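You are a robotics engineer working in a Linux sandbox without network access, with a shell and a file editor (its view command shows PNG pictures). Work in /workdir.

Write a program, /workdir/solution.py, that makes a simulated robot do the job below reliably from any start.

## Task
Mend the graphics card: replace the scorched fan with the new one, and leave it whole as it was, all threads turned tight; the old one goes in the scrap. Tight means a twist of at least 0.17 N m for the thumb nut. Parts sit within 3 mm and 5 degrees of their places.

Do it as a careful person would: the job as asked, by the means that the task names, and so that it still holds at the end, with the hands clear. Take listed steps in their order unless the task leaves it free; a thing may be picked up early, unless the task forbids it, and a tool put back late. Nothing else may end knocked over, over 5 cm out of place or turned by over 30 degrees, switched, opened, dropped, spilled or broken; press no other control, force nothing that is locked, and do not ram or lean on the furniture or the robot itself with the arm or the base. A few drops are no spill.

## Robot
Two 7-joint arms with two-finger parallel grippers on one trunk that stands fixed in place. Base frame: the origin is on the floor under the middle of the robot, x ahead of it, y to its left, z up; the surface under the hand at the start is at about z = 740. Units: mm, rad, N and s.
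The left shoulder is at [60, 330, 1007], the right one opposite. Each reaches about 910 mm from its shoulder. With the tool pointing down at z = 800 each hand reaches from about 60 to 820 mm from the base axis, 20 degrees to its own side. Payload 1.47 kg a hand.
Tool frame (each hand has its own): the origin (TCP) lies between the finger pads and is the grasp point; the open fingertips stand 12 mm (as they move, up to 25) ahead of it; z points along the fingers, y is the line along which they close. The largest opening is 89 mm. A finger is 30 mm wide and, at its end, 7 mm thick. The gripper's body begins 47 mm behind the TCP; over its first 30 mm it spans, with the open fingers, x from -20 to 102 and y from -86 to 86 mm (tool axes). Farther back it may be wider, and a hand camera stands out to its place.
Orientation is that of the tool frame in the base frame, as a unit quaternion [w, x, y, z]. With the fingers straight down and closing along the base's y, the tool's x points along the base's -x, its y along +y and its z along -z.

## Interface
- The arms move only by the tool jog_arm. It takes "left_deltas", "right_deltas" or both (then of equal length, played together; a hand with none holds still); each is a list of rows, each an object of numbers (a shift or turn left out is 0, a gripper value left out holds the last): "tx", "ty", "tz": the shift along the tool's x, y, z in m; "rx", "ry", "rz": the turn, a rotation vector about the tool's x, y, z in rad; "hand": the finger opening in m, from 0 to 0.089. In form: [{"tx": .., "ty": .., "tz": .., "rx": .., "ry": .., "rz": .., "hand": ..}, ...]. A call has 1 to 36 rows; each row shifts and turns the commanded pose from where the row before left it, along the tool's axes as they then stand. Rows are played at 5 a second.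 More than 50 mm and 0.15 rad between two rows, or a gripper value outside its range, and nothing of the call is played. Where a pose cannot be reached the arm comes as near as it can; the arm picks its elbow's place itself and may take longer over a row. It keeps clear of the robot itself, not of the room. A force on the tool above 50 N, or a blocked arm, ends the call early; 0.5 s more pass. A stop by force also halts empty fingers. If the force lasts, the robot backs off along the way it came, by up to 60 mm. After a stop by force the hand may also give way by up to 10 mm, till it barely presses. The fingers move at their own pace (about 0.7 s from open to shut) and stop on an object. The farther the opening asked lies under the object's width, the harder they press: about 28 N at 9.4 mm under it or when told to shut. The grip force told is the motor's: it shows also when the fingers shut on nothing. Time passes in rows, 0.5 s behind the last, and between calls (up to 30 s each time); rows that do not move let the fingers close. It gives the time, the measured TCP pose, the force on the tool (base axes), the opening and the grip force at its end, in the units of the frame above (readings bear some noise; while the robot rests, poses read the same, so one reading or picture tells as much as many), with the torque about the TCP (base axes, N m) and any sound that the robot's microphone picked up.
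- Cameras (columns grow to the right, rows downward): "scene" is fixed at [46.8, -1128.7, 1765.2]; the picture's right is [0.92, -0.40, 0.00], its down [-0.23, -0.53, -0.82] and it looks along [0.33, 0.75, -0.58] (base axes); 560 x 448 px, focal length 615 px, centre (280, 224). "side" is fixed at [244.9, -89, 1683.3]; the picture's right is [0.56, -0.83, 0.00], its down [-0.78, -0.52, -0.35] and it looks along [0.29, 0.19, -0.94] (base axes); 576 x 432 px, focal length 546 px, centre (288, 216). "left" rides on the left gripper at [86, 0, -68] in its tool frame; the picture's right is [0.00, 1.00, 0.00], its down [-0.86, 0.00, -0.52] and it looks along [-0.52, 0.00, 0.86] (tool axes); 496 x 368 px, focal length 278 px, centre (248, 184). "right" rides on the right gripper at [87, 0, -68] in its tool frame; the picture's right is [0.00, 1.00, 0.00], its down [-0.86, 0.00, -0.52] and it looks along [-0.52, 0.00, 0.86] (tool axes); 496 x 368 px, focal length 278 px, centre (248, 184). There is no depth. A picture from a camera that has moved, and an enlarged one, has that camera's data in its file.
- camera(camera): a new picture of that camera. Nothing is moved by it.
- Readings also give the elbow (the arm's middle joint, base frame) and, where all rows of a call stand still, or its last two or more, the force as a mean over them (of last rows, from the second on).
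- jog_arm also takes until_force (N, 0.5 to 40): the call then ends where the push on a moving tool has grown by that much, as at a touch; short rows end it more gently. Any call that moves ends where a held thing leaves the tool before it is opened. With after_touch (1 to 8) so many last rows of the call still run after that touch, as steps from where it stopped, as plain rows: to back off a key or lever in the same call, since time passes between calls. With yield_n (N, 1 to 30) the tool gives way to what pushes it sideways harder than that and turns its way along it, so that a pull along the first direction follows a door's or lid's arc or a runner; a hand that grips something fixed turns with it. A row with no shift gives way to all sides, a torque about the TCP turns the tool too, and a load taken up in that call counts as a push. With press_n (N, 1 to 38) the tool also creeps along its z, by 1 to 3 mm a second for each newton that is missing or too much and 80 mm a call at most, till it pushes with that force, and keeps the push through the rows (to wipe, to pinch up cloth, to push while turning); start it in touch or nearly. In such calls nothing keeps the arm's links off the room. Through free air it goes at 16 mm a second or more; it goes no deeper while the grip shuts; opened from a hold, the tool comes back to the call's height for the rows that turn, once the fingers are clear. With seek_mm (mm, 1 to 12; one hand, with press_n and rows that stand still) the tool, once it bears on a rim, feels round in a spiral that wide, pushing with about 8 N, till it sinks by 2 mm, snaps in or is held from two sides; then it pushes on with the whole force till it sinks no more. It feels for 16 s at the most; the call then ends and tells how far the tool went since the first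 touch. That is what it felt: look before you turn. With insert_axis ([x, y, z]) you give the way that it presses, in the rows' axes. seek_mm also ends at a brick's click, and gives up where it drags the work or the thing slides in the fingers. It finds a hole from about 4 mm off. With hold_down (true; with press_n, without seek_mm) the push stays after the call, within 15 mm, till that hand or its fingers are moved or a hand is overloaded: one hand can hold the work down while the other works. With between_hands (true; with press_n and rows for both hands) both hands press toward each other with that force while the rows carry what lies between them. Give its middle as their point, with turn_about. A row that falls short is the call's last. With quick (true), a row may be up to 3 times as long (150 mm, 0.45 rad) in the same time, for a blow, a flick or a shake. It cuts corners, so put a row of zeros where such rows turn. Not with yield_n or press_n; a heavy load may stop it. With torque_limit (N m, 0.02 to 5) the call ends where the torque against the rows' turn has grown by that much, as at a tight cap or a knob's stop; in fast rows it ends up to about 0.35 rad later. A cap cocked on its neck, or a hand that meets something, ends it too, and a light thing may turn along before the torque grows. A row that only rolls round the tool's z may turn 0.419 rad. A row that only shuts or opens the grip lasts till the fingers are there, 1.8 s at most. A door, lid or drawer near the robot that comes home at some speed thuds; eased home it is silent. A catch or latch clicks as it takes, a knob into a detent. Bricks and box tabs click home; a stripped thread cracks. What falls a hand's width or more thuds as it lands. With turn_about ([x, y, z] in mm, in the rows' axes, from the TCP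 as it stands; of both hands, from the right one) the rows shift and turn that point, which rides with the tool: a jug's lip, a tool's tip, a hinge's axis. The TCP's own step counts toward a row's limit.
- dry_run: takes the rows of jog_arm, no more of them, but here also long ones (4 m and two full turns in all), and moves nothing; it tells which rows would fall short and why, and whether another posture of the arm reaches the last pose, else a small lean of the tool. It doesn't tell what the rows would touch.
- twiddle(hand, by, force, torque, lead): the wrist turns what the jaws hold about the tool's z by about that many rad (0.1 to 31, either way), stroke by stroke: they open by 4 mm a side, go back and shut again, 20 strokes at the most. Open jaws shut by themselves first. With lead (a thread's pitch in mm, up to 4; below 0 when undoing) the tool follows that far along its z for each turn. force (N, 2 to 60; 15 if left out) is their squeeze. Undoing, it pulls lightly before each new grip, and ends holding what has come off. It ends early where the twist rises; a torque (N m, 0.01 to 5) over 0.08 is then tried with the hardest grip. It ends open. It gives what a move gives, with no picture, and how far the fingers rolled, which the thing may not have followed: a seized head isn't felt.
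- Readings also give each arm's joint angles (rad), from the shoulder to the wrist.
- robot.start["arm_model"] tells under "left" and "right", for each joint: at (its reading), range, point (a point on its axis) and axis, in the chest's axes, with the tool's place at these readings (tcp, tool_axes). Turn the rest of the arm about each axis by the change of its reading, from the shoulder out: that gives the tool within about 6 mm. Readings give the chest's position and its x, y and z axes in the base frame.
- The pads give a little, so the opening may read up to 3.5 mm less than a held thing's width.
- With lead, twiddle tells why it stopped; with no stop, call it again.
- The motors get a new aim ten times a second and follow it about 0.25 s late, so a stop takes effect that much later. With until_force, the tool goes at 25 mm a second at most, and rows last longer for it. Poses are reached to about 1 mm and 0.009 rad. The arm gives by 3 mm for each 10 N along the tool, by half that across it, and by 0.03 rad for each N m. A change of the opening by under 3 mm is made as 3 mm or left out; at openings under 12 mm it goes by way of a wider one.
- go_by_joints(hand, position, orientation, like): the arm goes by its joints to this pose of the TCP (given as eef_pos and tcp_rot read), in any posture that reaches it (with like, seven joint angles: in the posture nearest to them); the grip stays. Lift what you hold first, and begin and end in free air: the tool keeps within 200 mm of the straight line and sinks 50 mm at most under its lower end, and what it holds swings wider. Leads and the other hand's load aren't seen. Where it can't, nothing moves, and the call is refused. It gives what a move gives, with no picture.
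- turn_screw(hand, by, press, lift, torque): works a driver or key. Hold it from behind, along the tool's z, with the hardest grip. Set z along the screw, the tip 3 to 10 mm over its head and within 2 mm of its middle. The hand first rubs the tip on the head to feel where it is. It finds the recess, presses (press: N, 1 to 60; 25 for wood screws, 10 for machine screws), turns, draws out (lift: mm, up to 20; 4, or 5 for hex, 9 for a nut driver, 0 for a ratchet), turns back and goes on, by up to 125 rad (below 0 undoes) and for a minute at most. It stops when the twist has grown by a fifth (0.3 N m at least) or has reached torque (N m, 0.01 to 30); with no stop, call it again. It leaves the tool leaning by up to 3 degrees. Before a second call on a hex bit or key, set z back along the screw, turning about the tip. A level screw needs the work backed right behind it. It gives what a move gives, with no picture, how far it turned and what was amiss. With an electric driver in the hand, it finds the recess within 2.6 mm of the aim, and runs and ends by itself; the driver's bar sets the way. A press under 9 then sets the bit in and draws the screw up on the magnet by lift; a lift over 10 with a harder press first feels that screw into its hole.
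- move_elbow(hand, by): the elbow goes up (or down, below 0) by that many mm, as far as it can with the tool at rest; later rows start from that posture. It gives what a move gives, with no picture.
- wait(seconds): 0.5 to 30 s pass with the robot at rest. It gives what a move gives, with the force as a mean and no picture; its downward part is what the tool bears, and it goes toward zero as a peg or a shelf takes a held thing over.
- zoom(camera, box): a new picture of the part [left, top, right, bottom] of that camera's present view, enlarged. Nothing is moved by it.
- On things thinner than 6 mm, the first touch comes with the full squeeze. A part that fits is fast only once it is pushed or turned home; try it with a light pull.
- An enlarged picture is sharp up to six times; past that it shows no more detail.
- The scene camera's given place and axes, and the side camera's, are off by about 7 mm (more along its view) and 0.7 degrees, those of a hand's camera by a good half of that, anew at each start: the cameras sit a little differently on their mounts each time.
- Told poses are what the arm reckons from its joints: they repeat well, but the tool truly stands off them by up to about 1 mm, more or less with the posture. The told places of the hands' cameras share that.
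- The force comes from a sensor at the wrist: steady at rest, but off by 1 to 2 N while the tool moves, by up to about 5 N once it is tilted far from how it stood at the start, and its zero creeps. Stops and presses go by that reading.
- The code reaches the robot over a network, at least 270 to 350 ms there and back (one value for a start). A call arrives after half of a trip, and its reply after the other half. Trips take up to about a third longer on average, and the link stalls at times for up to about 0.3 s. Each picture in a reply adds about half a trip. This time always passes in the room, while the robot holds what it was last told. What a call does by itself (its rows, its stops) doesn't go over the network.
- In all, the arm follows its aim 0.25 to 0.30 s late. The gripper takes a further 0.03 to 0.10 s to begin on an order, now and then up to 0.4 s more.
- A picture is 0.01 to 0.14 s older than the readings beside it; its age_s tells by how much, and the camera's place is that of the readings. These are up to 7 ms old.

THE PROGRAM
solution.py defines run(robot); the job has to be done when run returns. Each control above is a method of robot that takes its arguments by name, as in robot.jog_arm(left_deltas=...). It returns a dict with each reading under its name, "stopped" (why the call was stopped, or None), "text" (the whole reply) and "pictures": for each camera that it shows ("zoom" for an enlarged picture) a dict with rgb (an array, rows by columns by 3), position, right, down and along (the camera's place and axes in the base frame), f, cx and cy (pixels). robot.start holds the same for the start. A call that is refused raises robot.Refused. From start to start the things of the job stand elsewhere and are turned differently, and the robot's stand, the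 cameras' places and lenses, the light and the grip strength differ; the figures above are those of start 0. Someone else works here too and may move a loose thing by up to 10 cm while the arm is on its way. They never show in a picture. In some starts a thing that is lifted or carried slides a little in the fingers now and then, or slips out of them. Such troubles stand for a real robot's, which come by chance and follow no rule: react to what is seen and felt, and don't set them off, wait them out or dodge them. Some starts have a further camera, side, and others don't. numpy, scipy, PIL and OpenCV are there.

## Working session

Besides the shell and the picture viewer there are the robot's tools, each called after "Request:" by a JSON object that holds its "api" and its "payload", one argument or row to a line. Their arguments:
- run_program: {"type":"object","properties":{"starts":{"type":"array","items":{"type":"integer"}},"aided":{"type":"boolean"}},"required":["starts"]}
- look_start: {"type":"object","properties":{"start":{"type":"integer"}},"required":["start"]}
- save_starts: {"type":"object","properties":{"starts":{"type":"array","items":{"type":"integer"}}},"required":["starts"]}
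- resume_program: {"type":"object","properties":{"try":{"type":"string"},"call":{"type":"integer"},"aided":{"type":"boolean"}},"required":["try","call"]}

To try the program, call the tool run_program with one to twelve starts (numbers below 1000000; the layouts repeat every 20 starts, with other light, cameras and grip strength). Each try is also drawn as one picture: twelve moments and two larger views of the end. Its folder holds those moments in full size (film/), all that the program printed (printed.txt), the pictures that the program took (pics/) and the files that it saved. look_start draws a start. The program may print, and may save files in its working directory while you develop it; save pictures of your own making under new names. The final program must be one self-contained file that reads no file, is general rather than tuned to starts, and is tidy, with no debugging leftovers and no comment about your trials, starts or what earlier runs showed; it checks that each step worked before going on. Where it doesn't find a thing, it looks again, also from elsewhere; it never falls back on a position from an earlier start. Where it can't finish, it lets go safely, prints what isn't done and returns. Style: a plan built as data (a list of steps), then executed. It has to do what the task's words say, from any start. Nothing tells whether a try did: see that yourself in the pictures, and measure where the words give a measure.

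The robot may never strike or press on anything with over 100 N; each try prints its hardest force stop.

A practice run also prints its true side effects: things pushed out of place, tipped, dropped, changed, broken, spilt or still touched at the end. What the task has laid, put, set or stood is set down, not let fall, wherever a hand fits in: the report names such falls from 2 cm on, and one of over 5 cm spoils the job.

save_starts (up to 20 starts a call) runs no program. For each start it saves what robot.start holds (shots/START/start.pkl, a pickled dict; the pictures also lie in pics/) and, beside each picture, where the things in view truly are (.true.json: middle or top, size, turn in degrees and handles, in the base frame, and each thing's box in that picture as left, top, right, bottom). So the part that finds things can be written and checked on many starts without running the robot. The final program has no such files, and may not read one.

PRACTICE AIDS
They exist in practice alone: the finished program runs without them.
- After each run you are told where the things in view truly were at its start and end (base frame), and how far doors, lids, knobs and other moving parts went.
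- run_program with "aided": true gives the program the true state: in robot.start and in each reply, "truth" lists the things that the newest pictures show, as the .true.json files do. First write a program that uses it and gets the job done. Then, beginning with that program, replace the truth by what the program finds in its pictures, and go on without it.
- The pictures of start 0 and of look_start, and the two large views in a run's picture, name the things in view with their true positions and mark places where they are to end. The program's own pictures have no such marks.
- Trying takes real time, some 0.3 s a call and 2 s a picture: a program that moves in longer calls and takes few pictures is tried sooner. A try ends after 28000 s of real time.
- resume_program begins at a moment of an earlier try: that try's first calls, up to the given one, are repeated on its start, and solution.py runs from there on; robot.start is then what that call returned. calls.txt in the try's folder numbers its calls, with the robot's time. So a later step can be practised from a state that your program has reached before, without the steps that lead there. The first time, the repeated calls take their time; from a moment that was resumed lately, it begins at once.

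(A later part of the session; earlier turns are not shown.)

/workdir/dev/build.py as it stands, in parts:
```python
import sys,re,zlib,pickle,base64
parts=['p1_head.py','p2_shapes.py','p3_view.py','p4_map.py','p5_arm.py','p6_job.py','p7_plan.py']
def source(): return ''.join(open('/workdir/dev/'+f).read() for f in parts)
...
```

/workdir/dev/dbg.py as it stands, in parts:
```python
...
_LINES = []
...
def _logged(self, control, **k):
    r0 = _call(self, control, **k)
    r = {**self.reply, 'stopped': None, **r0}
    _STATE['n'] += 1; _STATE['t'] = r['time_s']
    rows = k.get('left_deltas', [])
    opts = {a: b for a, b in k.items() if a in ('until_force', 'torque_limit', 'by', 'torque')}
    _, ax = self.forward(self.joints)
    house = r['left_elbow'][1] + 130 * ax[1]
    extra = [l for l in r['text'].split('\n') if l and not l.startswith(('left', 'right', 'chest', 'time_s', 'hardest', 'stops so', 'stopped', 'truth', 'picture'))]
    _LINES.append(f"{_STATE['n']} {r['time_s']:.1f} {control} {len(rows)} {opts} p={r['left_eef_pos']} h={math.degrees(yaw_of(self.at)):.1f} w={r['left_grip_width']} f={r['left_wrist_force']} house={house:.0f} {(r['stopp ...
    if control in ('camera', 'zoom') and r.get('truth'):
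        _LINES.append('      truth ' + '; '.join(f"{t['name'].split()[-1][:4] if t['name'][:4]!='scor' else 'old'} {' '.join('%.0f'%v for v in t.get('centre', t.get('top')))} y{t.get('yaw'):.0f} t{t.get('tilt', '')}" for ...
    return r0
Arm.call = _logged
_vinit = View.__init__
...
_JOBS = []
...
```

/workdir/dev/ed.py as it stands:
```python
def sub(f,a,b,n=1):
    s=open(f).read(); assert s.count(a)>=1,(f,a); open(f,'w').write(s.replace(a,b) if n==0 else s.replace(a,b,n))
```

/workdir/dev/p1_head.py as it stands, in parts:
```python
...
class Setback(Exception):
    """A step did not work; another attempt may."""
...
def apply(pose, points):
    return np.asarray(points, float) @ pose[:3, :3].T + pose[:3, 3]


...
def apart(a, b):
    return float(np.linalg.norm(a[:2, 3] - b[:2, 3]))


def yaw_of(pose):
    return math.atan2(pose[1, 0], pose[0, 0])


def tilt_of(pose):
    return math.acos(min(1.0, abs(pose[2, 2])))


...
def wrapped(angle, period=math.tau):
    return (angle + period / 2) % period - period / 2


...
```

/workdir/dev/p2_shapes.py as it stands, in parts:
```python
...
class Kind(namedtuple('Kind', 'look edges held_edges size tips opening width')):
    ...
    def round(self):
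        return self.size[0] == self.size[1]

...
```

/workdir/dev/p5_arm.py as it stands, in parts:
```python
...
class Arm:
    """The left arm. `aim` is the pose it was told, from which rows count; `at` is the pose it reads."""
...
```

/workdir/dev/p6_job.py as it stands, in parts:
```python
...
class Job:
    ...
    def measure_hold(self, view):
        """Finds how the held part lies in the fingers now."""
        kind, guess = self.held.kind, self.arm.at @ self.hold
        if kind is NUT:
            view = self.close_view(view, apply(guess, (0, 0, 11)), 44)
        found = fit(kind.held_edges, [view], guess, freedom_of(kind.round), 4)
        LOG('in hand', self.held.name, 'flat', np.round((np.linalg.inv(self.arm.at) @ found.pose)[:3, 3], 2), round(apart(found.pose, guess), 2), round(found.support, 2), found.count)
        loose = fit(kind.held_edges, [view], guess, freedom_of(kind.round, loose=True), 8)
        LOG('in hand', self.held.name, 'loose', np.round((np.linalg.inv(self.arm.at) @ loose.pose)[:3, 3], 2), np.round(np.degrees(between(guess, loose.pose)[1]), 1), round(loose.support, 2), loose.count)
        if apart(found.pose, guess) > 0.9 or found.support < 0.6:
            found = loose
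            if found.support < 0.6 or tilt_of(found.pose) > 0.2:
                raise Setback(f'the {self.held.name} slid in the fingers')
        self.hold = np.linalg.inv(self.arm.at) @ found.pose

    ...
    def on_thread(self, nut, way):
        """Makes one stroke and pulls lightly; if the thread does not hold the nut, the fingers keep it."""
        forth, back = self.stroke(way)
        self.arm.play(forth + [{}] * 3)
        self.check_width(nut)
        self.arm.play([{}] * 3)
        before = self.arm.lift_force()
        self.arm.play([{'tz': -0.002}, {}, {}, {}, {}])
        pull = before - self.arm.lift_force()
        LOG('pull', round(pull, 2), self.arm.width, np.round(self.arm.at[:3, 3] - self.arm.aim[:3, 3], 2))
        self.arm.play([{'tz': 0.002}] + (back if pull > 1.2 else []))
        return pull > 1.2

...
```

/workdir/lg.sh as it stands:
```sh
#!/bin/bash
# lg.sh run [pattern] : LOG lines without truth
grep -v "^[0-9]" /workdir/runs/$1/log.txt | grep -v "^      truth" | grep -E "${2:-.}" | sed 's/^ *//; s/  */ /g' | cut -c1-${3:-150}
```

```bash
cd /workdir/dev; python3 - <<'E'
from ed import sub
sub('p6_job.py','''        if apart(found.pose, guess) > 0.9 or found.support < 0.6:
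            found = loose
            if found.support < 0.6 or tilt_of(found.pose) > 0.2:
                raise Setback(f'the {self.held.name} slid in the fingers')
''','''        if apart(found.pose, guess) > 1.6 or loose.support > found.support + 0.1:
            found = loose
        if found.support < 0.55 or tilt_of(found.pose) > 0.2:
            raise Setback(f'the {self.held.name} slid in the fingers')
''')
sub('p6_job.py','(back if pull > 1.2 else []))\n        return pull > 1.2','(back if pull > 1.4 else []))\n        return pull > 1.4')
sub('dbg.py','''    return r0
Arm.call''','''    job = _JOBS[-1] if _JOBS else None
    if job is not None and getattr(job, 'held', None) and r0.get('truth'):
        name = {'old fan': 'scorched fan', 'new fan': 'fan', 'shroud': 'fan shroud'}.get(job.held.name, 'thumb nut')
        half = {'fan shroud': 18, 'thumb nut': 8}.get(name, 10.3)
        guess = apply(self.at @ job.hold, (0, 0, half))
        ts = [t for t in r0['truth'] if t['name'] == name]
        if ts:
            t = min(ts, key=lambda t: np.linalg.norm(t['centre'] - guess))
            _LINES.append(f"      held {job.held.name} off {np.round((t['centre'] - guess) @ self.at[:3, :3], 1)} tilt {t.get('tilt')} yaw {wrapped(t['yaw'] - math.degrees(yaw_of(self.at)), 360):.0f}")
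    return r0
Arm.call''')
E
sed -i 's/grep -v "^      truth"/grep -v -E "^      (truth|held)"/' ../lg.sh; python3 build.py
```

```text
built 1324 lines
```

Request:
{"api": "run_program", "payload": {
  "starts": [30,31,32,33,34,35,36,37,38,39,41,42],
  "aided": true
}}

```text
start 30: the program ran to its end; ended at 1029 s after 358 calls; force stops 0; side effects: none; picture: runs/027_start30/film.png
truly, at the start (base frame, mm): graphics card middle [708.0, 214.0, 769.0], turned -95.0 degrees; fan shroud middle [710.0, 213.0, 784.0], turned -95.0 degrees; fan middle [517.0, 219.0, 750.0], turned 129.0 degrees; fan middle [706.0, 166.0, 778.0], turned -95.0 degrees; thumb nut middle [668.0, 217.0, 794.0], turned -95.0 degrees; thumb nut middle [752.0, 209.0, 794.0], turned -95.0 degrees; scorched fan middle [714.0, 260.0, 778.0], turned -95.0 degrees; scrap top [541.0, -55.0, 744.0], turned 101.0 degrees; scrap tray middle [541.0, -55.0, 750.0], turned -79.0 degrees; key switch middle [570.0, -165.0, 748.0], turned -90.0 degrees; keypad circuit board middle [480.0, -265.0, 763.0], turned -90.0 degrees; key switch middle [570.0, -215.0, 748.0], turned -90.0 degrees; key switch middle [620.0, -165.0, 748.0], turned -90.0 degrees; key switch middle [620.0, -215.0, 748.0], turned -90.0 degrees
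truly, at the end (base frame, mm): graphics card middle [707.0, 218.0, 769.0], turned -96.0 degrees; fan shroud middle [710.0, 217.0, 784.0], turned -96.0 degrees; fan middle [714.0, 264.0, 778.0], turned 137.0 degrees; fan middle [705.0, 169.0, 778.0], turned -95.0 degrees; thumb nut middle [668.0, 221.0, 794.0], turned 13.0 degrees; thumb nut middle [751.0, 212.0, 794.0], turned 4.0 degrees; scorched fan middle [541.0, -54.0, 754.0], turned -127.0 degrees; scrap top [541.0, -55.0, 744.0], turned 101.0 degrees; keypad circuit board middle [480.0, -265.0, 763.0], turned -90.0 degrees; switch plate middle [480.0, -435.0, 756.0], turned -90.0 degrees; plate rest middle [480.0, -435.0, 747.0], turned -90.0 degrees; key switch middle [570.0, -215.0, 748.0], turned -90.0 degrees; macro pad case middle [622.0, -350.0, 750.0], turned -90.0 degrees; key switch middle [570.0, -165.0, 748.0], turned -90.0 degrees; key switch middle [620.0, -215.0, 748.0], turned -90.0 degrees; key switch middle [620.0, -165.0, 748.0], turned -90.0 degrees
Done: the new fan is in, both nuts are tight and the scorched fan is in the scrap.

start 31: the program ran to its end; ended at 634 s after 262 calls; force stops 0; side effects: none; picture: runs/027_start31/film.png
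truly, at the start (base frame, mm): graphics card middle [486.0, 150.0, 769.0], turned -88.0 degrees; fan shroud middle [488.0, 150.0, 784.0], turned -88.0 degrees; fan middle [497.0, 357.0, 750.0], turned -125.0 degrees; fan middle [490.0, 103.0, 778.0], turned -88.0 degrees; thumb nut middle [446.0, 148.0, 794.0], turned -88.0 degrees; thumb nut middle [530.0, 151.0, 794.0], turned -88.0 degrees; scorched fan middle [486.0, 197.0, 778.0], turned -88.0 degrees; scrap top [440.0, -59.0, 744.0], turned 101.0 degrees; scrap tray middle [440.0, -59.0, 750.0], turned -79.0 degrees; key switch middle [470.0, -165.0, 748.0], turned -90.0 degrees; key switch middle [520.0, -165.0, 748.0], turned -90.0 degrees; key switch middle [470.0, -215.0, 748.0], turned -90.0 degrees; keypad circuit board middle [380.0, -265.0, 763.0], turned -90.0 degrees; key switch middle [520.0, -215.0, 748.0], turned -90.0 degrees; key switch middle [570.0, -165.0, 748.0], turned -90.0 degrees; key switch middle [570.0, -215.0, 748.0], turned -90.0 degrees
truly, at the end (base frame, mm): graphics card middle [483.0, 151.0, 769.0], turned -86.0 degrees; fan shroud middle [485.0, 150.0, 784.0], turned -85.0 degrees; fan middle [482.0, 198.0, 778.0], turned -146.0 degrees; fan middle [488.0, 104.0, 778.0], turned -88.0 degrees; thumb nut middle [374.0, 150.0, 748.0], turned -2.0 degrees; thumb nut middle [544.0, -3.0, 748.0], turned -6.0 degrees; scorched fan middle [440.0, -59.0, 754.0], turned -117.0 degrees; scrap top [440.0, -59.0, 744.0], turned 101.0 degrees; keypad circuit board middle [380.0, -265.0, 763.0], turned -90.0 degrees; switch plate middle [380.0, -435.0, 756.0], turned -90.0 degrees; plate rest middle [380.0, -435.0, 747.0], turned -90.0 degrees; macro pad case middle [522.0, -350.0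, 750.0], turned -90.0 degrees; key switch middle [470.0, -215.0, 748.0], turned -90.0 degrees; key switch middle [520.0, -215.0, 748.0], turned -90.0 degrees; key switch middle [470.0, -165.0, 748.0], turned -90.0 degrees; key switch middle [520.0, -165.0, 748.0], turned -90.0 degrees
While trying to fit the new fan: the stub is not where it was.
While trying to put the shroud back: the arm did not get there: stopped in row 7 (left hand): the held thing left the tool; the commanded pose is now the measured one.
While trying to put the shroud back: the shroud is not in the fingers.
While trying to put the shroud back: the shroud is not in the fingers.
While trying to put the shroud back: the shroud is not where it was.
Not done: put the shroud back; screw the near thumb nut tight; screw the far thumb nut tight; see that the scorched fan still lies in the scrap; take the hand away.

start 32: the program ran to its end; ended at 1084 s after 394 calls; force stops 0; side effects: none; picture: runs/027_start32/film.png
truly, at the start (base frame, mm): graphics card middle [569.0, 144.0, 769.0], turned -91.0 degrees; fan shroud middle [571.0, 143.0, 784.0], turned -91.0 degrees; fan middle [407.0, 196.0, 750.0], turned 61.0 degrees; fan middle [570.0, 96.0, 778.0], turned -91.0 degrees; thumb nut middle [529.0, 144.0, 794.0], turned -91.0 degrees; thumb nut middle [613.0, 143.0, 794.0], turned -91.0 degrees; scorched fan middle [572.0, 190.0, 778.0], turned -91.0 degrees; scrap top [395.0, 9.0, 744.0], turned 172.0 degrees; scrap tray middle [395.0, 9.0, 750.0], turned -8.0 degrees; key switch middle [470.0, -215.0, 748.0], turned -90.0 degrees; key switch middle [420.0, -215.0, 748.0], turned -90.0 degrees; key switch middle [520.0, -215.0, 748.0], turned -90.0 degrees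; key switch middle [470.0, -265.0, 748.0], turned -90.0 degrees; key switch middle [420.0, -265.0, 748.0], turned -90.0 degrees; gold knob middle [575.0, -240.0, 748.0], turned -90.0 degrees; key switch middle [520.0, -265.0, 748.0], turned -90.0 degrees
truly, at the end (base frame, mm): graphics card middle [564.0, 144.0, 769.0], turned -90.0 degrees; fan shroud middle [565.0, 144.0, 784.0], turned -90.0 degrees; fan middle [566.0, 191.0, 778.0], turned 67.0 degrees; fan middle [566.0, 96.0, 778.0], turned -90.0 degrees; thumb nut middle [524.0, 144.0, 794.0], turned 13.0 degrees; thumb nut middle [608.0, 143.0, 794.0], turned 12.0 degrees; scorched fan middle [395.0, 7.0, 754.0], turned -119.0 degrees; scrap top [395.0, 9.0, 744.0], turned 172.0 degrees; keypad circuit board middle [330.0, -315.0, 763.0], turned -90.0 degrees; board rest middle [330.0, -315.0, 747.0], turned -90.0 degrees; key switch middle [420.0, -265.0, 748.0], turned -90.0 degrees; macro pad case middle [473.0, -400.0, 750.0], turned -90.0 degrees; key switch middle [470.0, -265.0, 748.0], turned -90.0 degrees; key switch middle [420.0, -215.0, 748.0], turned -90.0 degrees; switch plate middle [330.0, -485.0, 756.0], turned -90.0 degrees; key switch middle [470.0, -215.0, 748.0], turned -90.0 degrees
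While trying to screw the far thumb nut tight: the far nut does not go on.
Done: the new fan is in, both nuts are tight and the scorched fan is in the scrap.

start 33: the program ran to its end; ended at 987 s after 334 calls; force stops 0; side effects: none; picture: runs/027_start33/film.png
truly, at the start (base frame, mm): graphics card middle [545.0, 125.0, 769.0], turned -109.0 degrees; fan shroud middle [547.0, 123.0, 784.0], turned -109.0 degrees; fan middle [705.0, 91.0, 750.0], turned 173.0 degrees; fan middle [531.0, 79.0, 778.0], turned -109.0 degrees; thumb nut middle [507.0, 137.0, 794.0], turned -109.0 degrees; thumb nut middle [586.0, 109.0, 794.0], turned -109.0 degrees; scorched fan middle [563.0, 167.0, 778.0], turned -109.0 degrees; scrap top [521.0, -88.0, 744.0], turned 86.0 degrees; scrap tray middle [521.0, -88.0, 750.0], turned -94.0 degrees; key switch middle [570.0, -215.0, 748.0], turned -90.0 degrees; key switch middle [570.0, -265.0, 748.0], turned -90.0 degrees; key switch middle [620.0, -215.0, 748.0], turned -90.0 degrees; keypad circuit board middle [480.0, -315.0, 763.0], turned -90.0 degrees; board rest middle [480.0, -315.0, 747.0], turned -90.0 degrees; key switch middle [620.0, -265.0, 748.0], turned -90.0 degrees; key switch middle [670.0, -215.0, 748.0], turned -90.0 degrees
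truly, at the end (base frame, mm): graphics card middle [543.0, 128.0, 769.0], turned -108.0 degrees; fan shroud middle [545.0, 127.0, 784.0], turned -108.0 degrees; fan middle [560.0, 172.0, 778.0], turned 175.0 degrees; fan middle [531.0, 82.0, 778.0], turned -109.0 degrees; thumb nut middle [505.0, 140.0, 794.0], turned -1.0 degrees; thumb nut middle [585.0, 114.0, 794.0], turned -1.0 degrees; scorched fan middle [521.0, -88.0, 754.0], turned -133.0 degrees; scrap top [521.0, -88.0, 744.0], turned 86.0 degrees; keypad circuit board middle [480.0, -315.0, 763.0], turned -90.0 degrees; board rest middle [480.0, -315.0, 747.0], turned -90.0 degrees; switch plate middle [480.0, -485.0, 756.0], turned -90.0 degrees; plate rest middle [480.0, -485.0, 747.0], turned -90.0 degrees; key switch middle [570.0, -265.0, 748.0], turned -90.0 degrees; key switch middle [570.0, -215.0, 748.0], turned -90.0 degrees; key switch middle [620.0, -265.0, 748.0], turned -90.0 degrees; macro pad case middle [622.0, -400.0, 750.0], turned -90.0 degrees
Done: the new fan is in, both nuts are tight and the scorched fan is in the scrap.

start 34: the program ran to its end; ended at 1000 s after 343 calls; force stops 0; side effects: none; picture: runs/027_start34/film.png
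truly, at the start (base frame, mm): graphics card middle [642.0, 97.0, 769.0], turned -87.0 degrees; fan shroud middle [644.0, 96.0, 784.0], turned -87.0 degrees; fan middle [651.0, 325.0, 750.0], turned 64.0 degrees; fan middle [646.0, 49.0, 778.0], turned -87.0 degrees; thumb nut middle [602.0, 94.0, 794.0], turned -87.0 degrees; thumb nut middle [686.0, 98.0, 794.0], turned -87.0 degrees; scorched fan middle [641.0, 143.0, 778.0], turned -87.0 degrees; scrap top [562.0, -125.0, 744.0], turned 90.0 degrees; scrap tray middle [562.0, -125.0, 750.0], turned -90.0 degrees; key switch middle [570.0, -215.0, 748.0], turned -90.0 degrees; keypad circuit board middle [480.0, -315.0, 763.0], turned -90.0 degrees; key switch middle [570.0, -265.0, 748.0], turned -90.0 degrees; key switch middle [620.0, -215.0, 748.0], turned -90.0 degrees; key switch middle [620.0, -265.0, 748.0], turned -90.0 degrees; key switch middle [670.0, -215.0, 748.0], turned -90.0 degrees; key switch middle [670.0, -265.0, 748.0], turned -90.0 degrees
truly, at the end (base frame, mm): graphics card middle [638.0, 96.0, 769.0], turned -87.0 degrees; fan shroud middle [641.0, 96.0, 784.0], turned -87.0 degrees; fan middle [638.0, 142.0, 778.0], turned 47.0 degrees; fan middle [642.0, 48.0, 778.0], turned -87.0 degrees; thumb nut middle [598.0, 94.0, 794.0], turned 20.0 degrees; thumb nut middle [682.0, 97.0, 794.0], turned 18.0 degrees; scorched fan middle [563.0, -123.0, 754.0], turned -111.0 degrees; scrap top [562.0, -125.0, 744.0], turned 90.0 degrees; keypad circuit board middle [480.0, -315.0, 763.0], turned -90.0 degrees; switch plate middle [480.0, -485.0, 756.0], turned -90.0 degrees; plate rest middle [480.0, -485.0, 747.0], turned -90.0 degrees; key switch middle [570.0, -265.0, 748.0], turned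 -90.0 degrees; key switch middle [570.0, -215.0, 748.0], turned -90.0 degrees; key switch middle [620.0, -265.0, 748.0], turned -90.0 degrees; macro pad case middle [622.0, -400.0, 750.0], turned -90.0 degrees; key switch middle [620.0, -215.0, 748.0], turned -90.0 degrees
Done: the new fan is in, both nuts are tight and the scorched fan is in the scrap.

start 35: the program ran to its end; ended at 1001 s after 342 calls; force stops 0; side effects: none; picture: runs/027_start35/film.png
truly, at the start (base frame, mm): graphics card middle [562.0, 205.0, 769.0], turned -89.0 degrees; fan shroud middle [564.0, 204.0, 784.0], turned -89.0 degrees; fan middle [625.0, 404.0, 750.0], turned -174.0 degrees; fan middle [564.0, 157.0, 778.0], turned -89.0 degrees; thumb nut middle [522.0, 204.0, 794.0], turned -89.0 degrees; thumb nut middle [606.0, 205.0, 794.0], turned -89.0 degrees; scorched fan middle [563.0, 251.0, 778.0], turned -89.0 degrees; scrap top [717.0, 41.0, 744.0], turned 93.0 degrees; key switch middle [620.0, -115.0, 748.0], turned -90.0 degrees; keypad circuit board middle [530.0, -215.0, 763.0], turned -90.0 degrees; board rest middle [530.0, -215.0, 747.0], turned -90.0 degrees; key switch middle [620.0, -165.0, 748.0], turned -90.0 degrees; key switch middle [670.0, -115.0, 748.0], turned -90.0 degrees; key switch middle [670.0, -165.0, 748.0], turned -90.0 degrees; scrap tray middle [717.0, 41.0, 750.0], turned -87.0 degrees; key switch middle [720.0, -115.0, 748.0], turned -90.0 degrees
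truly, at the end (base frame, mm): graphics card middle [555.0, 208.0, 769.0], turned -89.0 degrees; fan shroud middle [557.0, 208.0, 784.0], turned -90.0 degrees; fan middle [556.0, 255.0, 778.0], turned 168.0 degrees; fan middle [558.0, 160.0, 778.0], turned -89.0 degrees; thumb nut middle [515.0, 206.0, 794.0], turned 19.0 degrees; thumb nut middle [599.0, 208.0, 794.0], turned 12.0 degrees; scorched fan middle [718.0, 41.0, 754.0], turned -103.0 degrees; scrap top [717.0, 41.0, 744.0], turned 93.0 degrees; switch plate middle [530.0, -385.0, 756.0], turned -90.0 degrees; plate rest middle [530.0, -385.0, 747.0], turned -90.0 degrees; keypad circuit board middle [530.0, -215.0, 763.0], turned -90.0 degrees; board rest middle [530.0, -215.0, 747.0], turned -90.0 degrees; key switch middle [620.0, -165.0, 748.0], turned -90.0 degrees; macro pad case middle [672.0, -300.0, 750.0], turned -90.0 degrees; scrap tray middle [717.0, 41.0, 750.0], turned -87.0 degrees; key switch middle [620.0, -115.0, 748.0], turned -90.0 degrees
Done: the new fan is in, both nuts are tight and the scorched fan is in the scrap.

start 36: the program ran to its end; ended at 1168 s after 455 calls; force stops 0; side effects: none; picture: runs/027_start36/film.png
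truly, at the start (base frame, mm): graphics card middle [433.0, 198.0, 769.0], turned -92.0 degrees; fan shroud middle [435.0, 197.0, 784.0], turned -92.0 degrees; fan middle [593.0, 220.0, 750.0], turned -111.0 degrees; fan middle [433.0, 150.0, 778.0], turned -92.0 degrees; thumb nut middle [393.0, 199.0, 794.0], turned -92.0 degrees; thumb nut middle [477.0, 195.0, 794.0], turned -92.0 degrees; scorched fan middle [437.0, 244.0, 778.0], turned -92.0 degrees; scrap top [622.0, 58.0, 744.0], turned 142.0 degrees; key switch middle [520.0, -115.0, 748.0], turned -90.0 degrees; keypad circuit board middle [430.0, -215.0, 763.0], turned -90.0 degrees; key switch middle [520.0, -165.0, 748.0], turned -90.0 degrees; board rest middle [430.0, -215.0, 747.0], turned -90.0 degrees; key switch middle [570.0, -115.0, 748.0], turned -90.0 degrees; key switch middle [570.0, -165.0, 748.0], turned -90.0 degrees; key switch middle [620.0, -115.0, 748.0], turned -90.0 degrees; scrap tray middle [622.0, 58.0, 750.0], turned -38.0 degrees
truly, at the end (base frame, mm): graphics card middle [428.0, 196.0, 769.0], turned -97.0 degrees; fan shroud middle [431.0, 195.0, 784.0], turned -96.0 degrees; fan middle [436.0, 242.0, 778.0], turned -119.0 degrees; fan middle [425.0, 148.0, 778.0], turned -96.0 degrees; thumb nut middle [388.0, 200.0, 794.0], turned 9.0 degrees; thumb nut middle [472.0, 190.0, 794.0], turned 11.0 degrees; scorched fan middle [625.0, 57.0, 754.0], turned -106.0 degrees; scrap top [622.0, 58.0, 744.0], turned 142.0 degrees; switch plate middle [430.0, -385.0, 756.0], turned -90.0 degrees; plate rest middle [430.0, -385.0, 747.0], turned -90.0 degrees; keypad circuit board middle [430.0, -215.0, 763.0], turned -90.0 degrees; board rest middle [430.0, -215.0, 747.0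], turned -90.0 degrees; macro pad case middle [572.0, -300.0, 750.0], turned -90.0 degrees; key switch middle [520.0, -165.0, 748.0], turned -90.0 degrees; scrap tray middle [622.0, 58.0, 750.0], turned -38.0 degrees; key switch middle [570.0, -165.0, 748.0], turned -90.0 degrees
While trying to put the scorched fan in the scrap: the tray is not where it was.
While trying to fit the new fan: the new fan is not in the fingers.
While trying to screw the near thumb nut tight: the near nut does not go on.
Done: the new fan is in, both nuts are tight and the scorched fan is in the scrap.

start 37: the program ran to its end; ended at 988 s after 331 calls; force stops 0; side effects: none; picture: runs/027_start37/film.png
truly, at the start (base frame, mm): graphics card middle [536.0, 179.0, 769.0], turned -80.0 degrees; fan shroud middle [538.0, 179.0, 784.0], turned -80.0 degrees; fan middle [493.0, 417.0, 750.0], turned -125.0 degrees; fan middle [547.0, 133.0, 778.0], turned -80.0 degrees; thumb nut middle [497.0, 171.0, 794.0], turned -80.0 degrees; thumb nut middle [579.0, 186.0, 794.0], turned -80.0 degrees; scorched fan middle [530.0, 225.0, 778.0], turned -80.0 degrees; scrap top [498.0, -48.0, 744.0], turned 100.0 degrees; scrap tray middle [498.0, -48.0, 750.0], turned -80.0 degrees; key switch middle [520.0, -165.0, 748.0], turned -90.0 degrees; key switch middle [570.0, -165.0, 748.0], turned -90.0 degrees; key switch middle [520.0, -215.0, 748.0], turned -90.0 degrees; key switch middle [620.0, -165.0, 748.0], turned -90.0 degrees; key switch middle [570.0, -215.0, 748.0], turned -90.0 degrees; keypad circuit board middle [430.0, -265.0, 763.0], turned -90.0 degrees; key switch middle [620.0, -215.0, 748.0], turned -90.0 degrees
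truly, at the end (base frame, mm): graphics card middle [531.0, 181.0, 769.0], turned -78.0 degrees; fan shroud middle [533.0, 182.0, 784.0], turned -78.0 degrees; fan middle [524.0, 227.0, 778.0], turned -149.0 degrees; fan middle [543.0, 135.0, 778.0], turned -79.0 degrees; thumb nut middle [492.0, 172.0, 794.0], turned 30.0 degrees; thumb nut middle [575.0, 189.0, 794.0], turned 37.0 degrees; scorched fan middle [499.0, -48.0, 754.0], turned -108.0 degrees; scrap top [498.0, -48.0, 744.0], turned 100.0 degrees; keypad circuit board middle [430.0, -265.0, 763.0], turned -90.0 degrees; switch plate middle [430.0, -435.0, 756.0], turned -90.0 degrees; plate rest middle [430.0, -435.0, 747.0], turned -90.0 degrees; key switch middle [520.0, -215.0, 748.0], turned -90.0 degrees; macro pad case middle [572.0, -350.0, 750.0], turned -90.0 degrees; key switch middle [520.0, -165.0, 748.0], turned -90.0 degrees; key switch middle [570.0, -215.0, 748.0], turned -90.0 degrees; key switch middle [570.0, -165.0, 748.0], turned -90.0 degrees
Done: the new fan is in, both nuts are tight and the scorched fan is in the scrap.

start 38: the program ran to its end; ended at 1046 s after 369 calls; force stops 0; side effects: none; picture: runs/027_start38/film.png
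truly, at the start (base frame, mm): graphics card middle [574.0, 117.0, 769.0], turned -103.0 degrees; fan shroud middle [576.0, 116.0, 784.0], turned -103.0 degrees; fan middle [687.0, 374.0, 750.0], turned 114.0 degrees; fan middle [566.0, 70.0, 778.0], turned -103.0 degrees; thumb nut middle [535.0, 125.0, 794.0], turned -103.0 degrees; thumb nut middle [617.0, 106.0, 794.0], turned -103.0 degrees; scorched fan middle [587.0, 162.0, 778.0], turned -103.0 degrees; scrap top [689.0, -123.0, 744.0], turned 90.0 degrees; key switch middle [570.0, -215.0, 748.0], turned -90.0 degrees; keypad circuit board middle [480.0, -315.0, 763.0], turned -90.0 degrees; key switch middle [570.0, -265.0, 748.0], turned -90.0 degrees; key switch middle [620.0, -215.0, 748.0], turned -90.0 degrees
truly, at the end (base frame, mm): graphics card middle [571.0, 122.0, 769.0], turned -102.0 degrees; fan shroud middle [573.0, 121.0, 784.0], turned -103.0 degrees; fan middle [583.0, 167.0, 778.0], turned 92.0 degrees; fan middle [562.0, 75.0, 778.0], turned -102.0 degrees; thumb nut middle [532.0, 130.0, 794.0], turned 0.0 degrees; thumb nut middle [614.0, 111.0, 794.0], turned 4.0 degrees; scorched fan middle [691.0, -124.0, 754.0], turned -121.0 degrees; scrap top [689.0, -123.0, 744.0], turned 90.0 degrees; keypad circuit board middle [480.0, -315.0, 763.0], turned -90.0 degrees; switch plate middle [480.0, -485.0, 756.0], turned -90.0 degrees; plate rest middle [480.0, -485.0, 747.0], turned -90.0 degrees; key switch middle [570.0, -265.0, 748.0], turned -90.0 degrees; key switch middle [570.0, -215.0, 748.0], turned -90.0 degrees; key switch middle [620.0, -265.0, 748.0], turned -90.0 degrees; macro pad case middle [622.0, -400.0, 750.0], turned -90.0 degrees; key switch middle [620.0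, -215.0, 748.0], turned -90.0 degrees
While trying to screw the near thumb nut tight: the near nut is not where it was.
While trying to screw the near thumb nut tight: the near nut is not where it was.
Done: the new fan is in, both nuts are tight and the scorched fan is in the scrap.

start 39: the program ran to its end; ended at 145 s after 89 calls; force stops 0; side effects: none; picture: runs/027_start39/film.png
truly, at the start (base frame, mm): graphics card middle [591.0, 185.0, 769.0], turned -131.0 degrees; fan shroud middle [592.0, 183.0, 784.0], turned -131.0 degrees; fan middle [713.0, 385.0, 750.0], turned -84.0 degrees; fan middle [561.0, 148.0, 778.0], turned -131.0 degrees; thumb nut middle [561.0, 211.0, 794.0], turned -131.0 degrees; thumb nut middle [624.0, 155.0, 794.0], turned -131.0 degrees; scorched fan middle [623.0, 218.0, 778.0], turned -131.0 degrees; scrap top [660.0, -46.0, 744.0], turned 70.0 degrees; key switch middle [620.0, -215.0, 748.0], turned -90.0 degrees; scrap tray middle [660.0, -46.0, 750.0], turned -110.0 degrees; key switch middle [620.0, -265.0, 748.0], turned -90.0 degrees; keypad circuit board middle [530.0, -315.0, 763.0], turned -90.0 degrees; key switch middle [670.0, -215.0, 748.0], turned -90.0 degrees; board rest middle [530.0, -315.0, 747.0], turned -90.0 degrees; key switch middle [670.0, -265.0, 748.0], turned -90.0 degrees; key switch middle [720.0, -215.0, 748.0], turned -90.0 degrees
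truly, at the end (base frame, mm): graphics card middle [591.0, 185.0, 769.0], turned -131.0 degrees; fan shroud middle [592.0, 183.0, 784.0], turned -131.0 degrees; fan middle [713.0, 385.0, 750.0], turned -84.0 degrees; fan middle [561.0, 148.0, 778.0], turned -131.0 degrees; thumb nut middle [561.0, 211.0, 794.0], turned -131.0 degrees; thumb nut middle [624.0, 155.0, 794.0], turned -131.0 degrees; scorched fan middle [623.0, 218.0, 778.0], turned -131.0 degrees; scrap top [660.0, -46.0, 744.0], turned 70.0 degrees; keypad circuit board middle [530.0, -315.0, 763.0], turned -90.0 degrees; board rest middle [530.0, -315.0, 747.0], turned -90.0 degrees; switch plate middle [530.0, -485.0, 756.0], turned -90.0 degrees; plate rest middle [530.0, -485.0, 747.0], turned -90.0 degrees; key switch middle [620.0, -265.0, 748.0], turned -90.0 degrees; key switch middle [620.0, -215.0, 748.0], turned -90.0 degrees; key switch middle [670.0, -265.0, 748.0], turned -90.0 degrees; macro pad case middle [673.0, -400.0, 750.0], turned -90.0 degrees
While trying to look over the table: the arm was stopped: stopped (left hand): the arm was blocked; the commanded pose is now the measured one.
While trying to find where the hand camera sits: the card is not where it was.
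While trying to find where the hand camera sits: the card is not where it was.
While trying to find where the hand camera sits: the card is not where it was.
While trying to find where the hand camera sits: the card is not where it was.
Not done: find where the hand camera sits; map the table; take off the near thumb nut; take off the far thumb nut; take off the shroud; put the scorched fan in the scrap; fit the new fan; put the shroud back; screw the near thumb nut tight; screw the far thumb nut tight; see that the scorched fan still lies in the scrap; take the hand away.

start 41: the program ran to its end; ended at 972 s after 331 calls; force stops 0; side effects: none; picture: runs/027_start41/film.png
truly, at the start (base frame, mm): graphics card middle [554.0, 207.0, 769.0], turned -91.0 degrees; fan shroud middle [556.0, 206.0, 784.0], turned -91.0 degrees; fan middle [566.0, 420.0, 750.0], turned -20.0 degrees; fan middle [554.0, 159.0, 778.0], turned -91.0 degrees; thumb nut middle [514.0, 207.0, 794.0], turned -91.0 degrees; thumb nut middle [598.0, 205.0, 794.0], turned -91.0 degrees; scorched fan middle [557.0, 253.0, 778.0], turned -91.0 degrees; scrap top [544.0, -13.0, 744.0], turned 77.0 degrees; scrap tray middle [544.0, -13.0, 750.0], turned -103.0 degrees; key switch middle [570.0, -115.0, 748.0], turned -90.0 degrees; keypad circuit board middle [480.0, -215.0, 763.0], turned -90.0 degrees; key switch middle [570.0, -165.0, 748.0], turned -90.0 degrees; key switch middle [620.0, -115.0, 748.0], turned -90.0 degrees; board rest middle [480.0, -215.0, 747.0], turned -90.0 degrees; key switch middle [620.0, -165.0, 748.0], turned -90.0 degrees; key switch middle [670.0, -115.0, 748.0], turned -90.0 degrees
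truly, at the end (base frame, mm): graphics card middle [549.0, 209.0, 769.0], turned -90.0 degrees; fan shroud middle [551.0, 208.0, 784.0], turned -89.0 degrees; fan middle [551.0, 255.0, 778.0], turned -39.0 degrees; fan middle [552.0, 161.0, 778.0], turned -90.0 degrees; thumb nut middle [509.0, 208.0, 794.0], turned 19.0 degrees; thumb nut middle [593.0, 209.0, 794.0], turned 21.0 degrees; scorched fan middle [545.0, -13.0, 754.0], turned -114.0 degrees; scrap top [544.0, -13.0, 744.0], turned 77.0 degrees; switch plate middle [480.0, -385.0, 756.0], turned -90.0 degrees; plate rest middle [480.0, -385.0, 747.0], turned -90.0 degrees; keypad circuit board middle [480.0, -215.0, 763.0], turned -90.0 degrees; board rest middle [480.0, -215.0, 747.0], turned -90.0 degrees; macro pad case middle [622.0, -300.0, 750.0], turned -90.0 degrees; key switch middle [570.0, -165.0, 748.0], turned -90.0 degrees; scrap tray middle [544.0, -13.0, 750.0], turned -103.0 degrees; key switch middle [570.0, -115.0, 748.0], turned -90.0 degrees
Done: the new fan is in, both nuts are tight and the scorched fan is in the scrap.

start 42: the program ran to its end; ended at 1137 s after 427 calls; force stops 0; side effects: none; picture: runs/027_start42/film.png
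truly, at the start (base frame, mm): graphics card middle [633.0, 116.0, 769.0], turned -87.0 degrees; fan shroud middle [635.0, 116.0, 784.0], turned -87.0 degrees; fan middle [602.0, 348.0, 750.0], turned 166.0 degrees; fan middle [638.0, 69.0, 778.0], turned -87.0 degrees; thumb nut middle [593.0, 114.0, 794.0], turned -87.0 degrees; thumb nut middle [677.0, 118.0, 794.0], turned -87.0 degrees; scorched fan middle [633.0, 163.0, 778.0], turned -87.0 degrees; scrap top [485.0, -19.0, 744.0], turned 86.0 degrees; scrap tray middle [485.0, -19.0, 750.0], turned -94.0 degrees; key switch middle [520.0, -215.0, 748.0], turned -90.0 degrees; key switch middle [570.0, -215.0, 748.0], turned -90.0 degrees; key switch middle [520.0, -265.0, 748.0], turned -90.0 degrees; key switch middle [620.0, -215.0, 748.0], turned -90.0 degrees; key switch middle [570.0, -265.0, 748.0], turned -90.0 degrees; keypad circuit board middle [430.0, -315.0, 763.0], turned -90.0 degrees; key switch middle [620.0, -265.0, 748.0], turned -90.0 degrees
truly, at the end (base frame, mm): graphics card middle [631.0, 117.0, 769.0], turned -86.0 degrees; fan shroud middle [634.0, 116.0, 784.0], turned -87.0 degrees; fan middle [630.0, 163.0, 778.0], turned -149.0 degrees; fan middle [636.0, 69.0, 778.0], turned -86.0 degrees; thumb nut middle [592.0, 113.0, 794.0], turned 19.0 degrees; thumb nut middle [675.0, 119.0, 794.0], turned 16.0 degrees; scorched fan middle [485.0, -19.0, 754.0], turned -110.0 degrees; scrap top [485.0, -19.0, 744.0], turned 86.0 degrees; keypad circuit board middle [430.0, -315.0, 763.0], turned -90.0 degrees; switch plate middle [430.0, -485.0, 756.0], turned -90.0 degrees; key switch middle [520.0, -265.0, 748.0], turned -90.0 degrees; plate rest middle [430.0, -485.0, 747.0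], turned -90.0 degrees; key switch middle [520.0, -215.0, 748.0], turned -90.0 degrees; key switch middle [570.0, -265.0, 748.0], turned -90.0 degrees; macro pad case middle [573.0, -400.0, 750.0], turned -90.0 degrees; key switch middle [570.0, -215.0, 748.0], turned -90.0 degrees
While trying to fit the new fan: the new fan is not in the fingers.
While trying to screw the near thumb nut tight: the near nut is not where it was.
While trying to screw the far thumb nut tight: the far nut does not go on.
Done: the new fan is in, both nuts are tight and the scorched fan is in the scrap.
```

```bash
cd /workdir; grep -v "^      truth" runs/027_start39/log.txt | head -52 | cut -c1-190
```

```text
   [0 0s] STEP move the idle arm out of the way
1 2.3 jog_arm 0 {} p=[438.1, 304.8, 997.8] h=-179.7 w=89.0 f=[0.0, -0.1, 0.0] house=311  
2 4.3 jog_arm 2 {} p=[438.1, 305.0, 997.8] h=-179.7 w=0.0 f=[0.0, -0.2, 0.0] house=311  
3 8.9 go_by_joints 0 {} p=[519.9, 259.8, 1060.3] h=0.2 w=0.0 f=[0.2, 0.6, -0.1] house=322  
4 8.9 camera 0 {} p=[519.9, 259.8, 1060.3] h=0.2 w=0.0 f=[0.2, 0.6, -0.1] house=322  
   [4 9s] STEP look over the table
5 10.9 jog_arm 2 {} p=[519.8, 259.6, 1060.3] h=-0.0 w=0.0 f=[0.0, 0.4, -0.3] house=320  
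6 13.9 go_by_joints 0 {} p=[501.7, 196.7, 1087.6] h=-14.6 w=0.0 f=[-0.6, 0.3, -0.1] house=498 stopped (left hand): the arm was blocked; the commanded pose is now the measured one the left fo
   [6 14s] SETBACK the arm was stopped: stopped (left hand): the arm was blocked; the commanded pose is now the measured one
7 15.0 jog_arm 1 {} p=[501.7, 196.4, 1087.2] h=-14.6 w=0.0 f=[-0.2, 0.2, -0.2] house=498  
8 16.5 jog_arm 2 {} p=[501.7, 196.4, 1087.3] h=-14.6 w=6.1 f=[-0.3, 0.0, -0.2] house=498  
9 18.0 jog_arm 2 {} p=[501.7, 196.4, 1087.3] h=-14.6 w=0.0 f=[-0.2, 0.1, -0.1] house=498  
10 20.9 go_by_joints 0 {} p=[490.3, -10.1, 1060.3] h=-0.3 w=0.0 f=[0.1, 0.1, -0.4] house=298  
11 20.9 camera 0 {} p=[490.3, -10.1, 1060.3] h=-0.3 w=0.0 f=[0.1, 0.1, -0.4] house=298  
12 23.3 go_by_joints 0 {} p=[619.9, 140.0, 1060.4] h=-0.3 w=0.0 f=[-0.1, 0.3, -0.2] house=311  
13 23.3 camera 0 {} p=[619.9, 140.0, 1060.4] h=-0.3 w=0.0 f=[-0.1, 0.3, -0.2] house=311  
14 26.0 go_by_joints 0 {} p=[519.9, 260.6, 1060.0] h=0.0 w=0.0 f=[0.0, 0.3, -0.4] house=296  
15 26.0 camera 0 {} p=[519.9, 260.6, 1060.0] h=0.0 w=0.0 f=[0.0, 0.3, -0.4] house=296  
   [15 26s] spot card [590. 178.] -132 0.99
   [15 26s] spot tray [658. -46.] -22 0.97
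   [15 26s] spot new fan [710. 376.] 0 0.91
16 29.3 jog_arm 2 {} p=[520.1, 260.1, 1060.0] h=0.0 w=0.0 f=[0.1, 0.2, -0.4] house=296  
17 31.4 go_by_joints 0 {} p=[489.4, -10.8, 1060.5] h=0.2 w=0.0 f=[0.0, 0.1, -0.2] house=298  
18 31.4 camera 0 {} p=[489.4, -10.8, 1060.5] h=0.2 w=0.0 f=[0.0, 0.1, -0.2] house=298  
19 33.8 go_by_joints 0 {} p=[620.1, 140.5, 1060.0] h=0.2 w=0.0 f=[0.1, 0.1, -0.4] house=310  
20 33.8 camera 0 {} p=[620.1, 140.5, 1060.0] h=0.2 w=0.0 f=[0.1, 0.1, -0.4] house=310  
21 36.5 go_by_joints 0 {} p=[519.7, 259.9, 1059.7] h=-0.2 w=0.0 f=[-0.3, 0.6, -0.6] house=293  
22 36.5 camera 0 {} p=[519.7, 259.9, 1059.7] h=-0.2 w=0.0 f=[-0.3, 0.6, -0.6] house=293  
   [22 36s] spot card [590. 178.] -132 0.99
   [22 36s] spot tray [658. -46.] -22 0.97
   [22 36s] spot new fan [710. 376.] 0 0.9
   [22 36s] STEP bring the card within reach
   [22 36s] card unease 0.0
   [22 36s] STEP find where the hand camera sits
23 40.0 jog_arm 2 {} p=[519.9, 259.7, 1059.8] h=-0.0 w=0.0 f=[0.1, 0.6, -0.5] house=293  
24 42.5 go_by_joints 0 {} p=[600.1, 174.9, 969.7] h=-17.2 w=0.0 f=[-0.1, 0.1, -0.2] house=314  
25 42.5 camera 0 {} p=[600.1, 174.9, 969.7] h=-17.2 w=0.0 f=[-0.1, 0.1, -0.2] house=314  
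26 45.8 go_by_joints 0 {} p=[590.4, 197.6, 889.9] h=-91.8 w=0.0 f=[-0.1, -0.1, 0.1] house=323  
27 45.8 camera 0 {} p=[590.4, 197.6, 889.9] h=-91.8 w=0.0 f=[-0.1, -0.1, 0.1] house=323  
28 49.0 go_by_joints 0 {} p=[556.2, 188.4, 852.0] h=-17.1 w=0.0 f=[0.0, 0.3, -0.3] house=305  
29 49.0 camera 0 {} p=[556.2, 188.4, 852.0] h=-17.1 w=0.0 f=[0.0, 0.3, -0.3] house=305  
30 52.3 go_by_joints 0 {} p=[578.6, 161.5, 890.7] h=57.4 w=0.0 f=[0.2, 0.2, -0.3] house=296  
31 52.3 camera 0 {} p=[578.6, 161.5, 890.7] h=57.4 w=0.0 f=[0.2, 0.2, -0.3] house=296  
   [31 52s] spot card [592. 178.] -132 0.6
   [31 52s] SETBACK the card is not where it was
32 54.7 jog_arm 1 {} p=[578.5, 161.3, 890.6] h=57.2 w=0.0 f=[0.0, 0.2, -0.1] house=296  
33 56.2 jog_arm 2 {} p=[578.5, 161.3, 890.6] h=57.2 w=6.1 f=[0.1, 0.0, -0.3] house=296  
34 57.5 jog_arm 2 {} p=[578.5, 161.3, 890.6] h=57.2 w=0.0 f=[0.1, 0.1, -0.5] house=296  
35 60.0 go_by_joints 0 {} p=[489.6, -9.3, 1059.9] h=-0.2 w=0.0 f=[-0.1, 0.6, -0.7] house=296  
36 60.0 camera 0 {} p=[489.6, -9.3, 1059.9] h=-0.2 w=0.0 f=[-0.1, 0.6, -0.7] house=296  
37 62.4 go_by_joints 0 {} p=[619.7, 139.6, 1060.3] h=-0.1 w=0.0 f=[0.0, 0.0, -0.5] house=311  
38 62.4 camera 0 {} p=[619.7, 139.6, 1060.3] h=-0.1 w=0.0 f=[0.0, 0.0, -0.5] house=311  
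```

View /workdir/runs/027_start39/film.png

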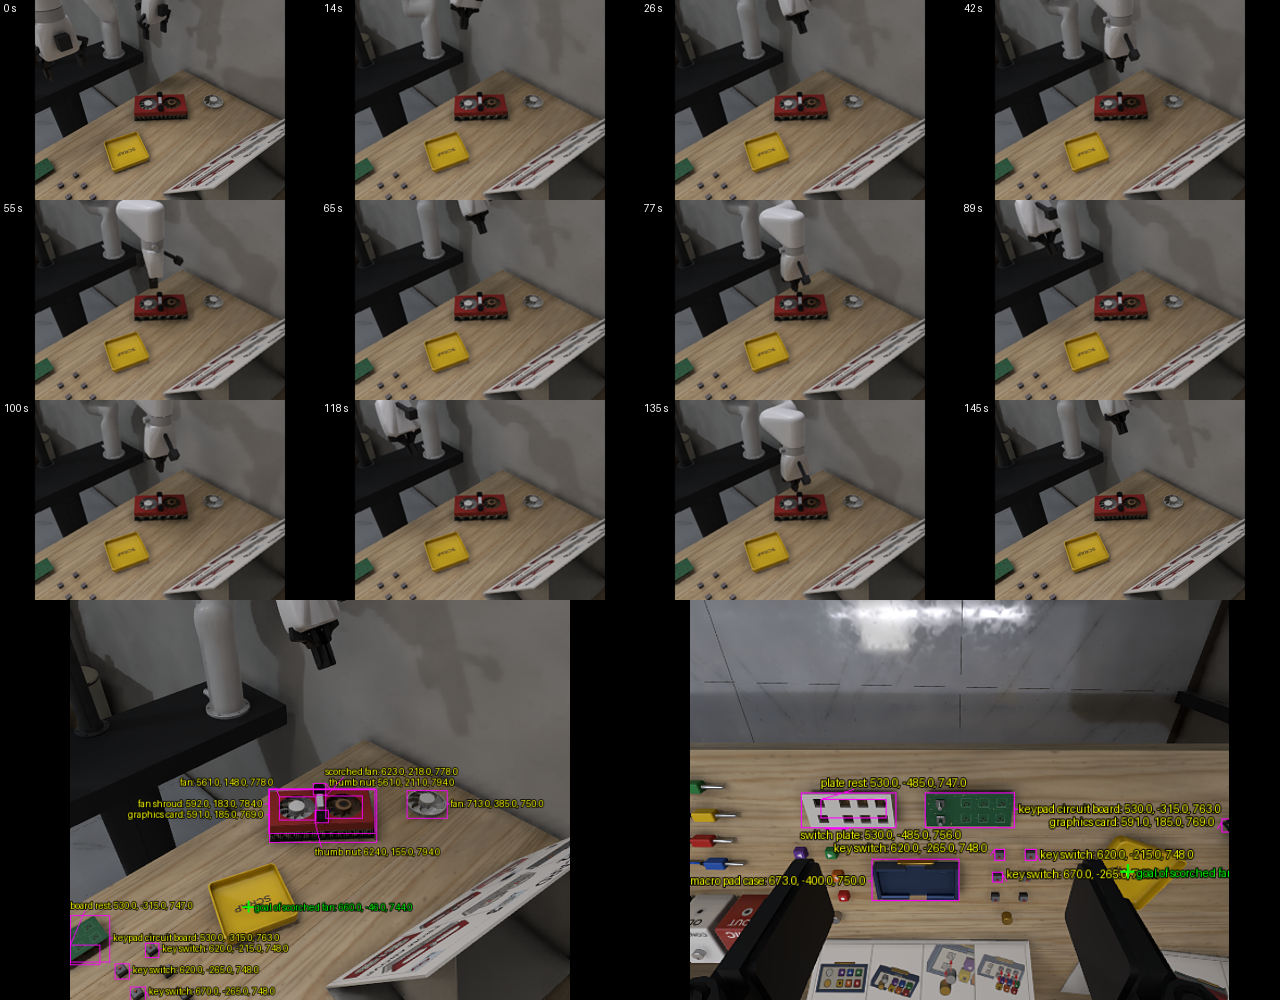

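```bash
cd /workdir; grep -E "^6 " runs/027_start39/log.txt | cut -c100-500; head -c 900 runs/027_start39/calls.txt; echo; for r in runs/027_start*; do echo -n "$r "; grep -E "^(1|3|6) " $r/log.txt | sed -E 's/.*house=([0-9]+).*/\1/' | tr '\n' ' '; grep -E "^[0-9]" $r/log.txt | sed -E 's/.*house=([0-9]+).*/\1/' | sort -n | tail -1; done; cat dev/data.py; ls dev
```

```text
ed (left hand): the arm was blocked; the commanded pose is now the measured one the left forearm leant on something, up to 30 N
1 2.3 s jog_arm
2 4.3 s jog_arm
3 8.9 s go_by_joints
4 9.3 s camera
5 10.9 s jog_arm
6 13.9 s go_by_joints
7 15.0 s jog_arm
8 16.5 s jog_arm
9 18.0 s jog_arm
10 20.9 s go_by_joints
11 21.3 s camera
12 23.3 s go_by_joints
13 23.8 s camera
14 26.0 s go_by_joints
15 26.5 s camera
16 29.3 s jog_arm
17 31.4 s go_by_joints
18 31.8 s camera
19 33.8 s go_by_joints
20 34.3 s camera
21 36.5 s go_by_joints
22 36.9 s camera
23 40.0 s jog_arm
24 42.5 s go_by_joints
25 43.0 s camera
26 45.8 s go_by_joints
27 46.2 s camera
28 49.0 s go_by_joints
29 49.4 s camera
30 52.3 s go_by_joints
31 52.7 s camera
32 54.7 s jog_arm
33 56.2 s jog_arm
34 57.5 s jog_arm
35 60.0 s go_by_joints
36 60.4 s camera
37 62.4 s go_by_joints
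38 62.8 s camera
39 65.1 s go_by_joints
40 65.5 s camera
41 68.3 s jog_arm
42 70.8 s go_by_joints
43 71.3 s camera
44 74.2 s go_by_joints
45 74.5 s camera
46 77.3 s go_by_joints
47 77.8 s c
runs/027_start30 328 322 301 414
runs/027_start31 531 321 299 531
runs/027_start32 364 322 299 364
runs/027_start33 317 298 296 357
runs/027_start34 476 322 299 476
runs/027_start35 561 322 298 561
runs/027_start36 361 321 299 390
runs/027_start37 449 321 298 449
runs/027_start38 490 323 299 490
runs/027_start39 311 322 498 498
runs/027_start41 441 323 299 441
runs/027_start42 304 322 299 382
import json,glob,cv2,numpy as np
def load(path):
    d=json.load(open(path.replace('.png','.json')))
    d['rgb']=cv2.imread(path)[:,:,::-1].copy()
    return d
def survey(s,run='015'):
    fs=sorted(glob.glob(f'/workdir/runs/{run}_start{s}/pics/*left.png'))[1:]
    t=json.load(open(f'/workdir/runs/{run}_start{s}/truth.json'))
    return [load(f) for f in fs], list(t.values())
def get(t,name):
    return [x for x in t if x['name']==name]
def mont(ims,cols):
    h=max(i.shape[0] for i in ims); w=max(i.shape[1] for i in ims)
    rows=(len(ims)+cols-1)//cols
    o=np.zeros((rows*h,cols*w,3),np.uint8)
    for k,i in enumerate(ims):
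        if i.ndim==2: i=np.dstack([i]*3)
        o[k//cols*h:k//cols*h+i.shape[0],k%cols*w:k%cols*w+i.shape[1]]=i
    return o
def save(ims,cols,name='/workdir/t.png'):
    cv2.imwrite(name,mont([np.clip(i,0,255).astype(np.uint8) for i in ims],cols)[:,:,::-1])
build.py
c1.py
c2.py
c3.py
data.py
dbg.py
dd.py
dv.py
e1.py
ed.py
exp.py
o1.py
o2.py
o3.py
old_p6.py.txt
p1_head.py
p2_shapes.py
p3_view.py
p4_map.py
p5_arm.py
p6_job.py
p7_plan.py
t1.py
v0.py
```

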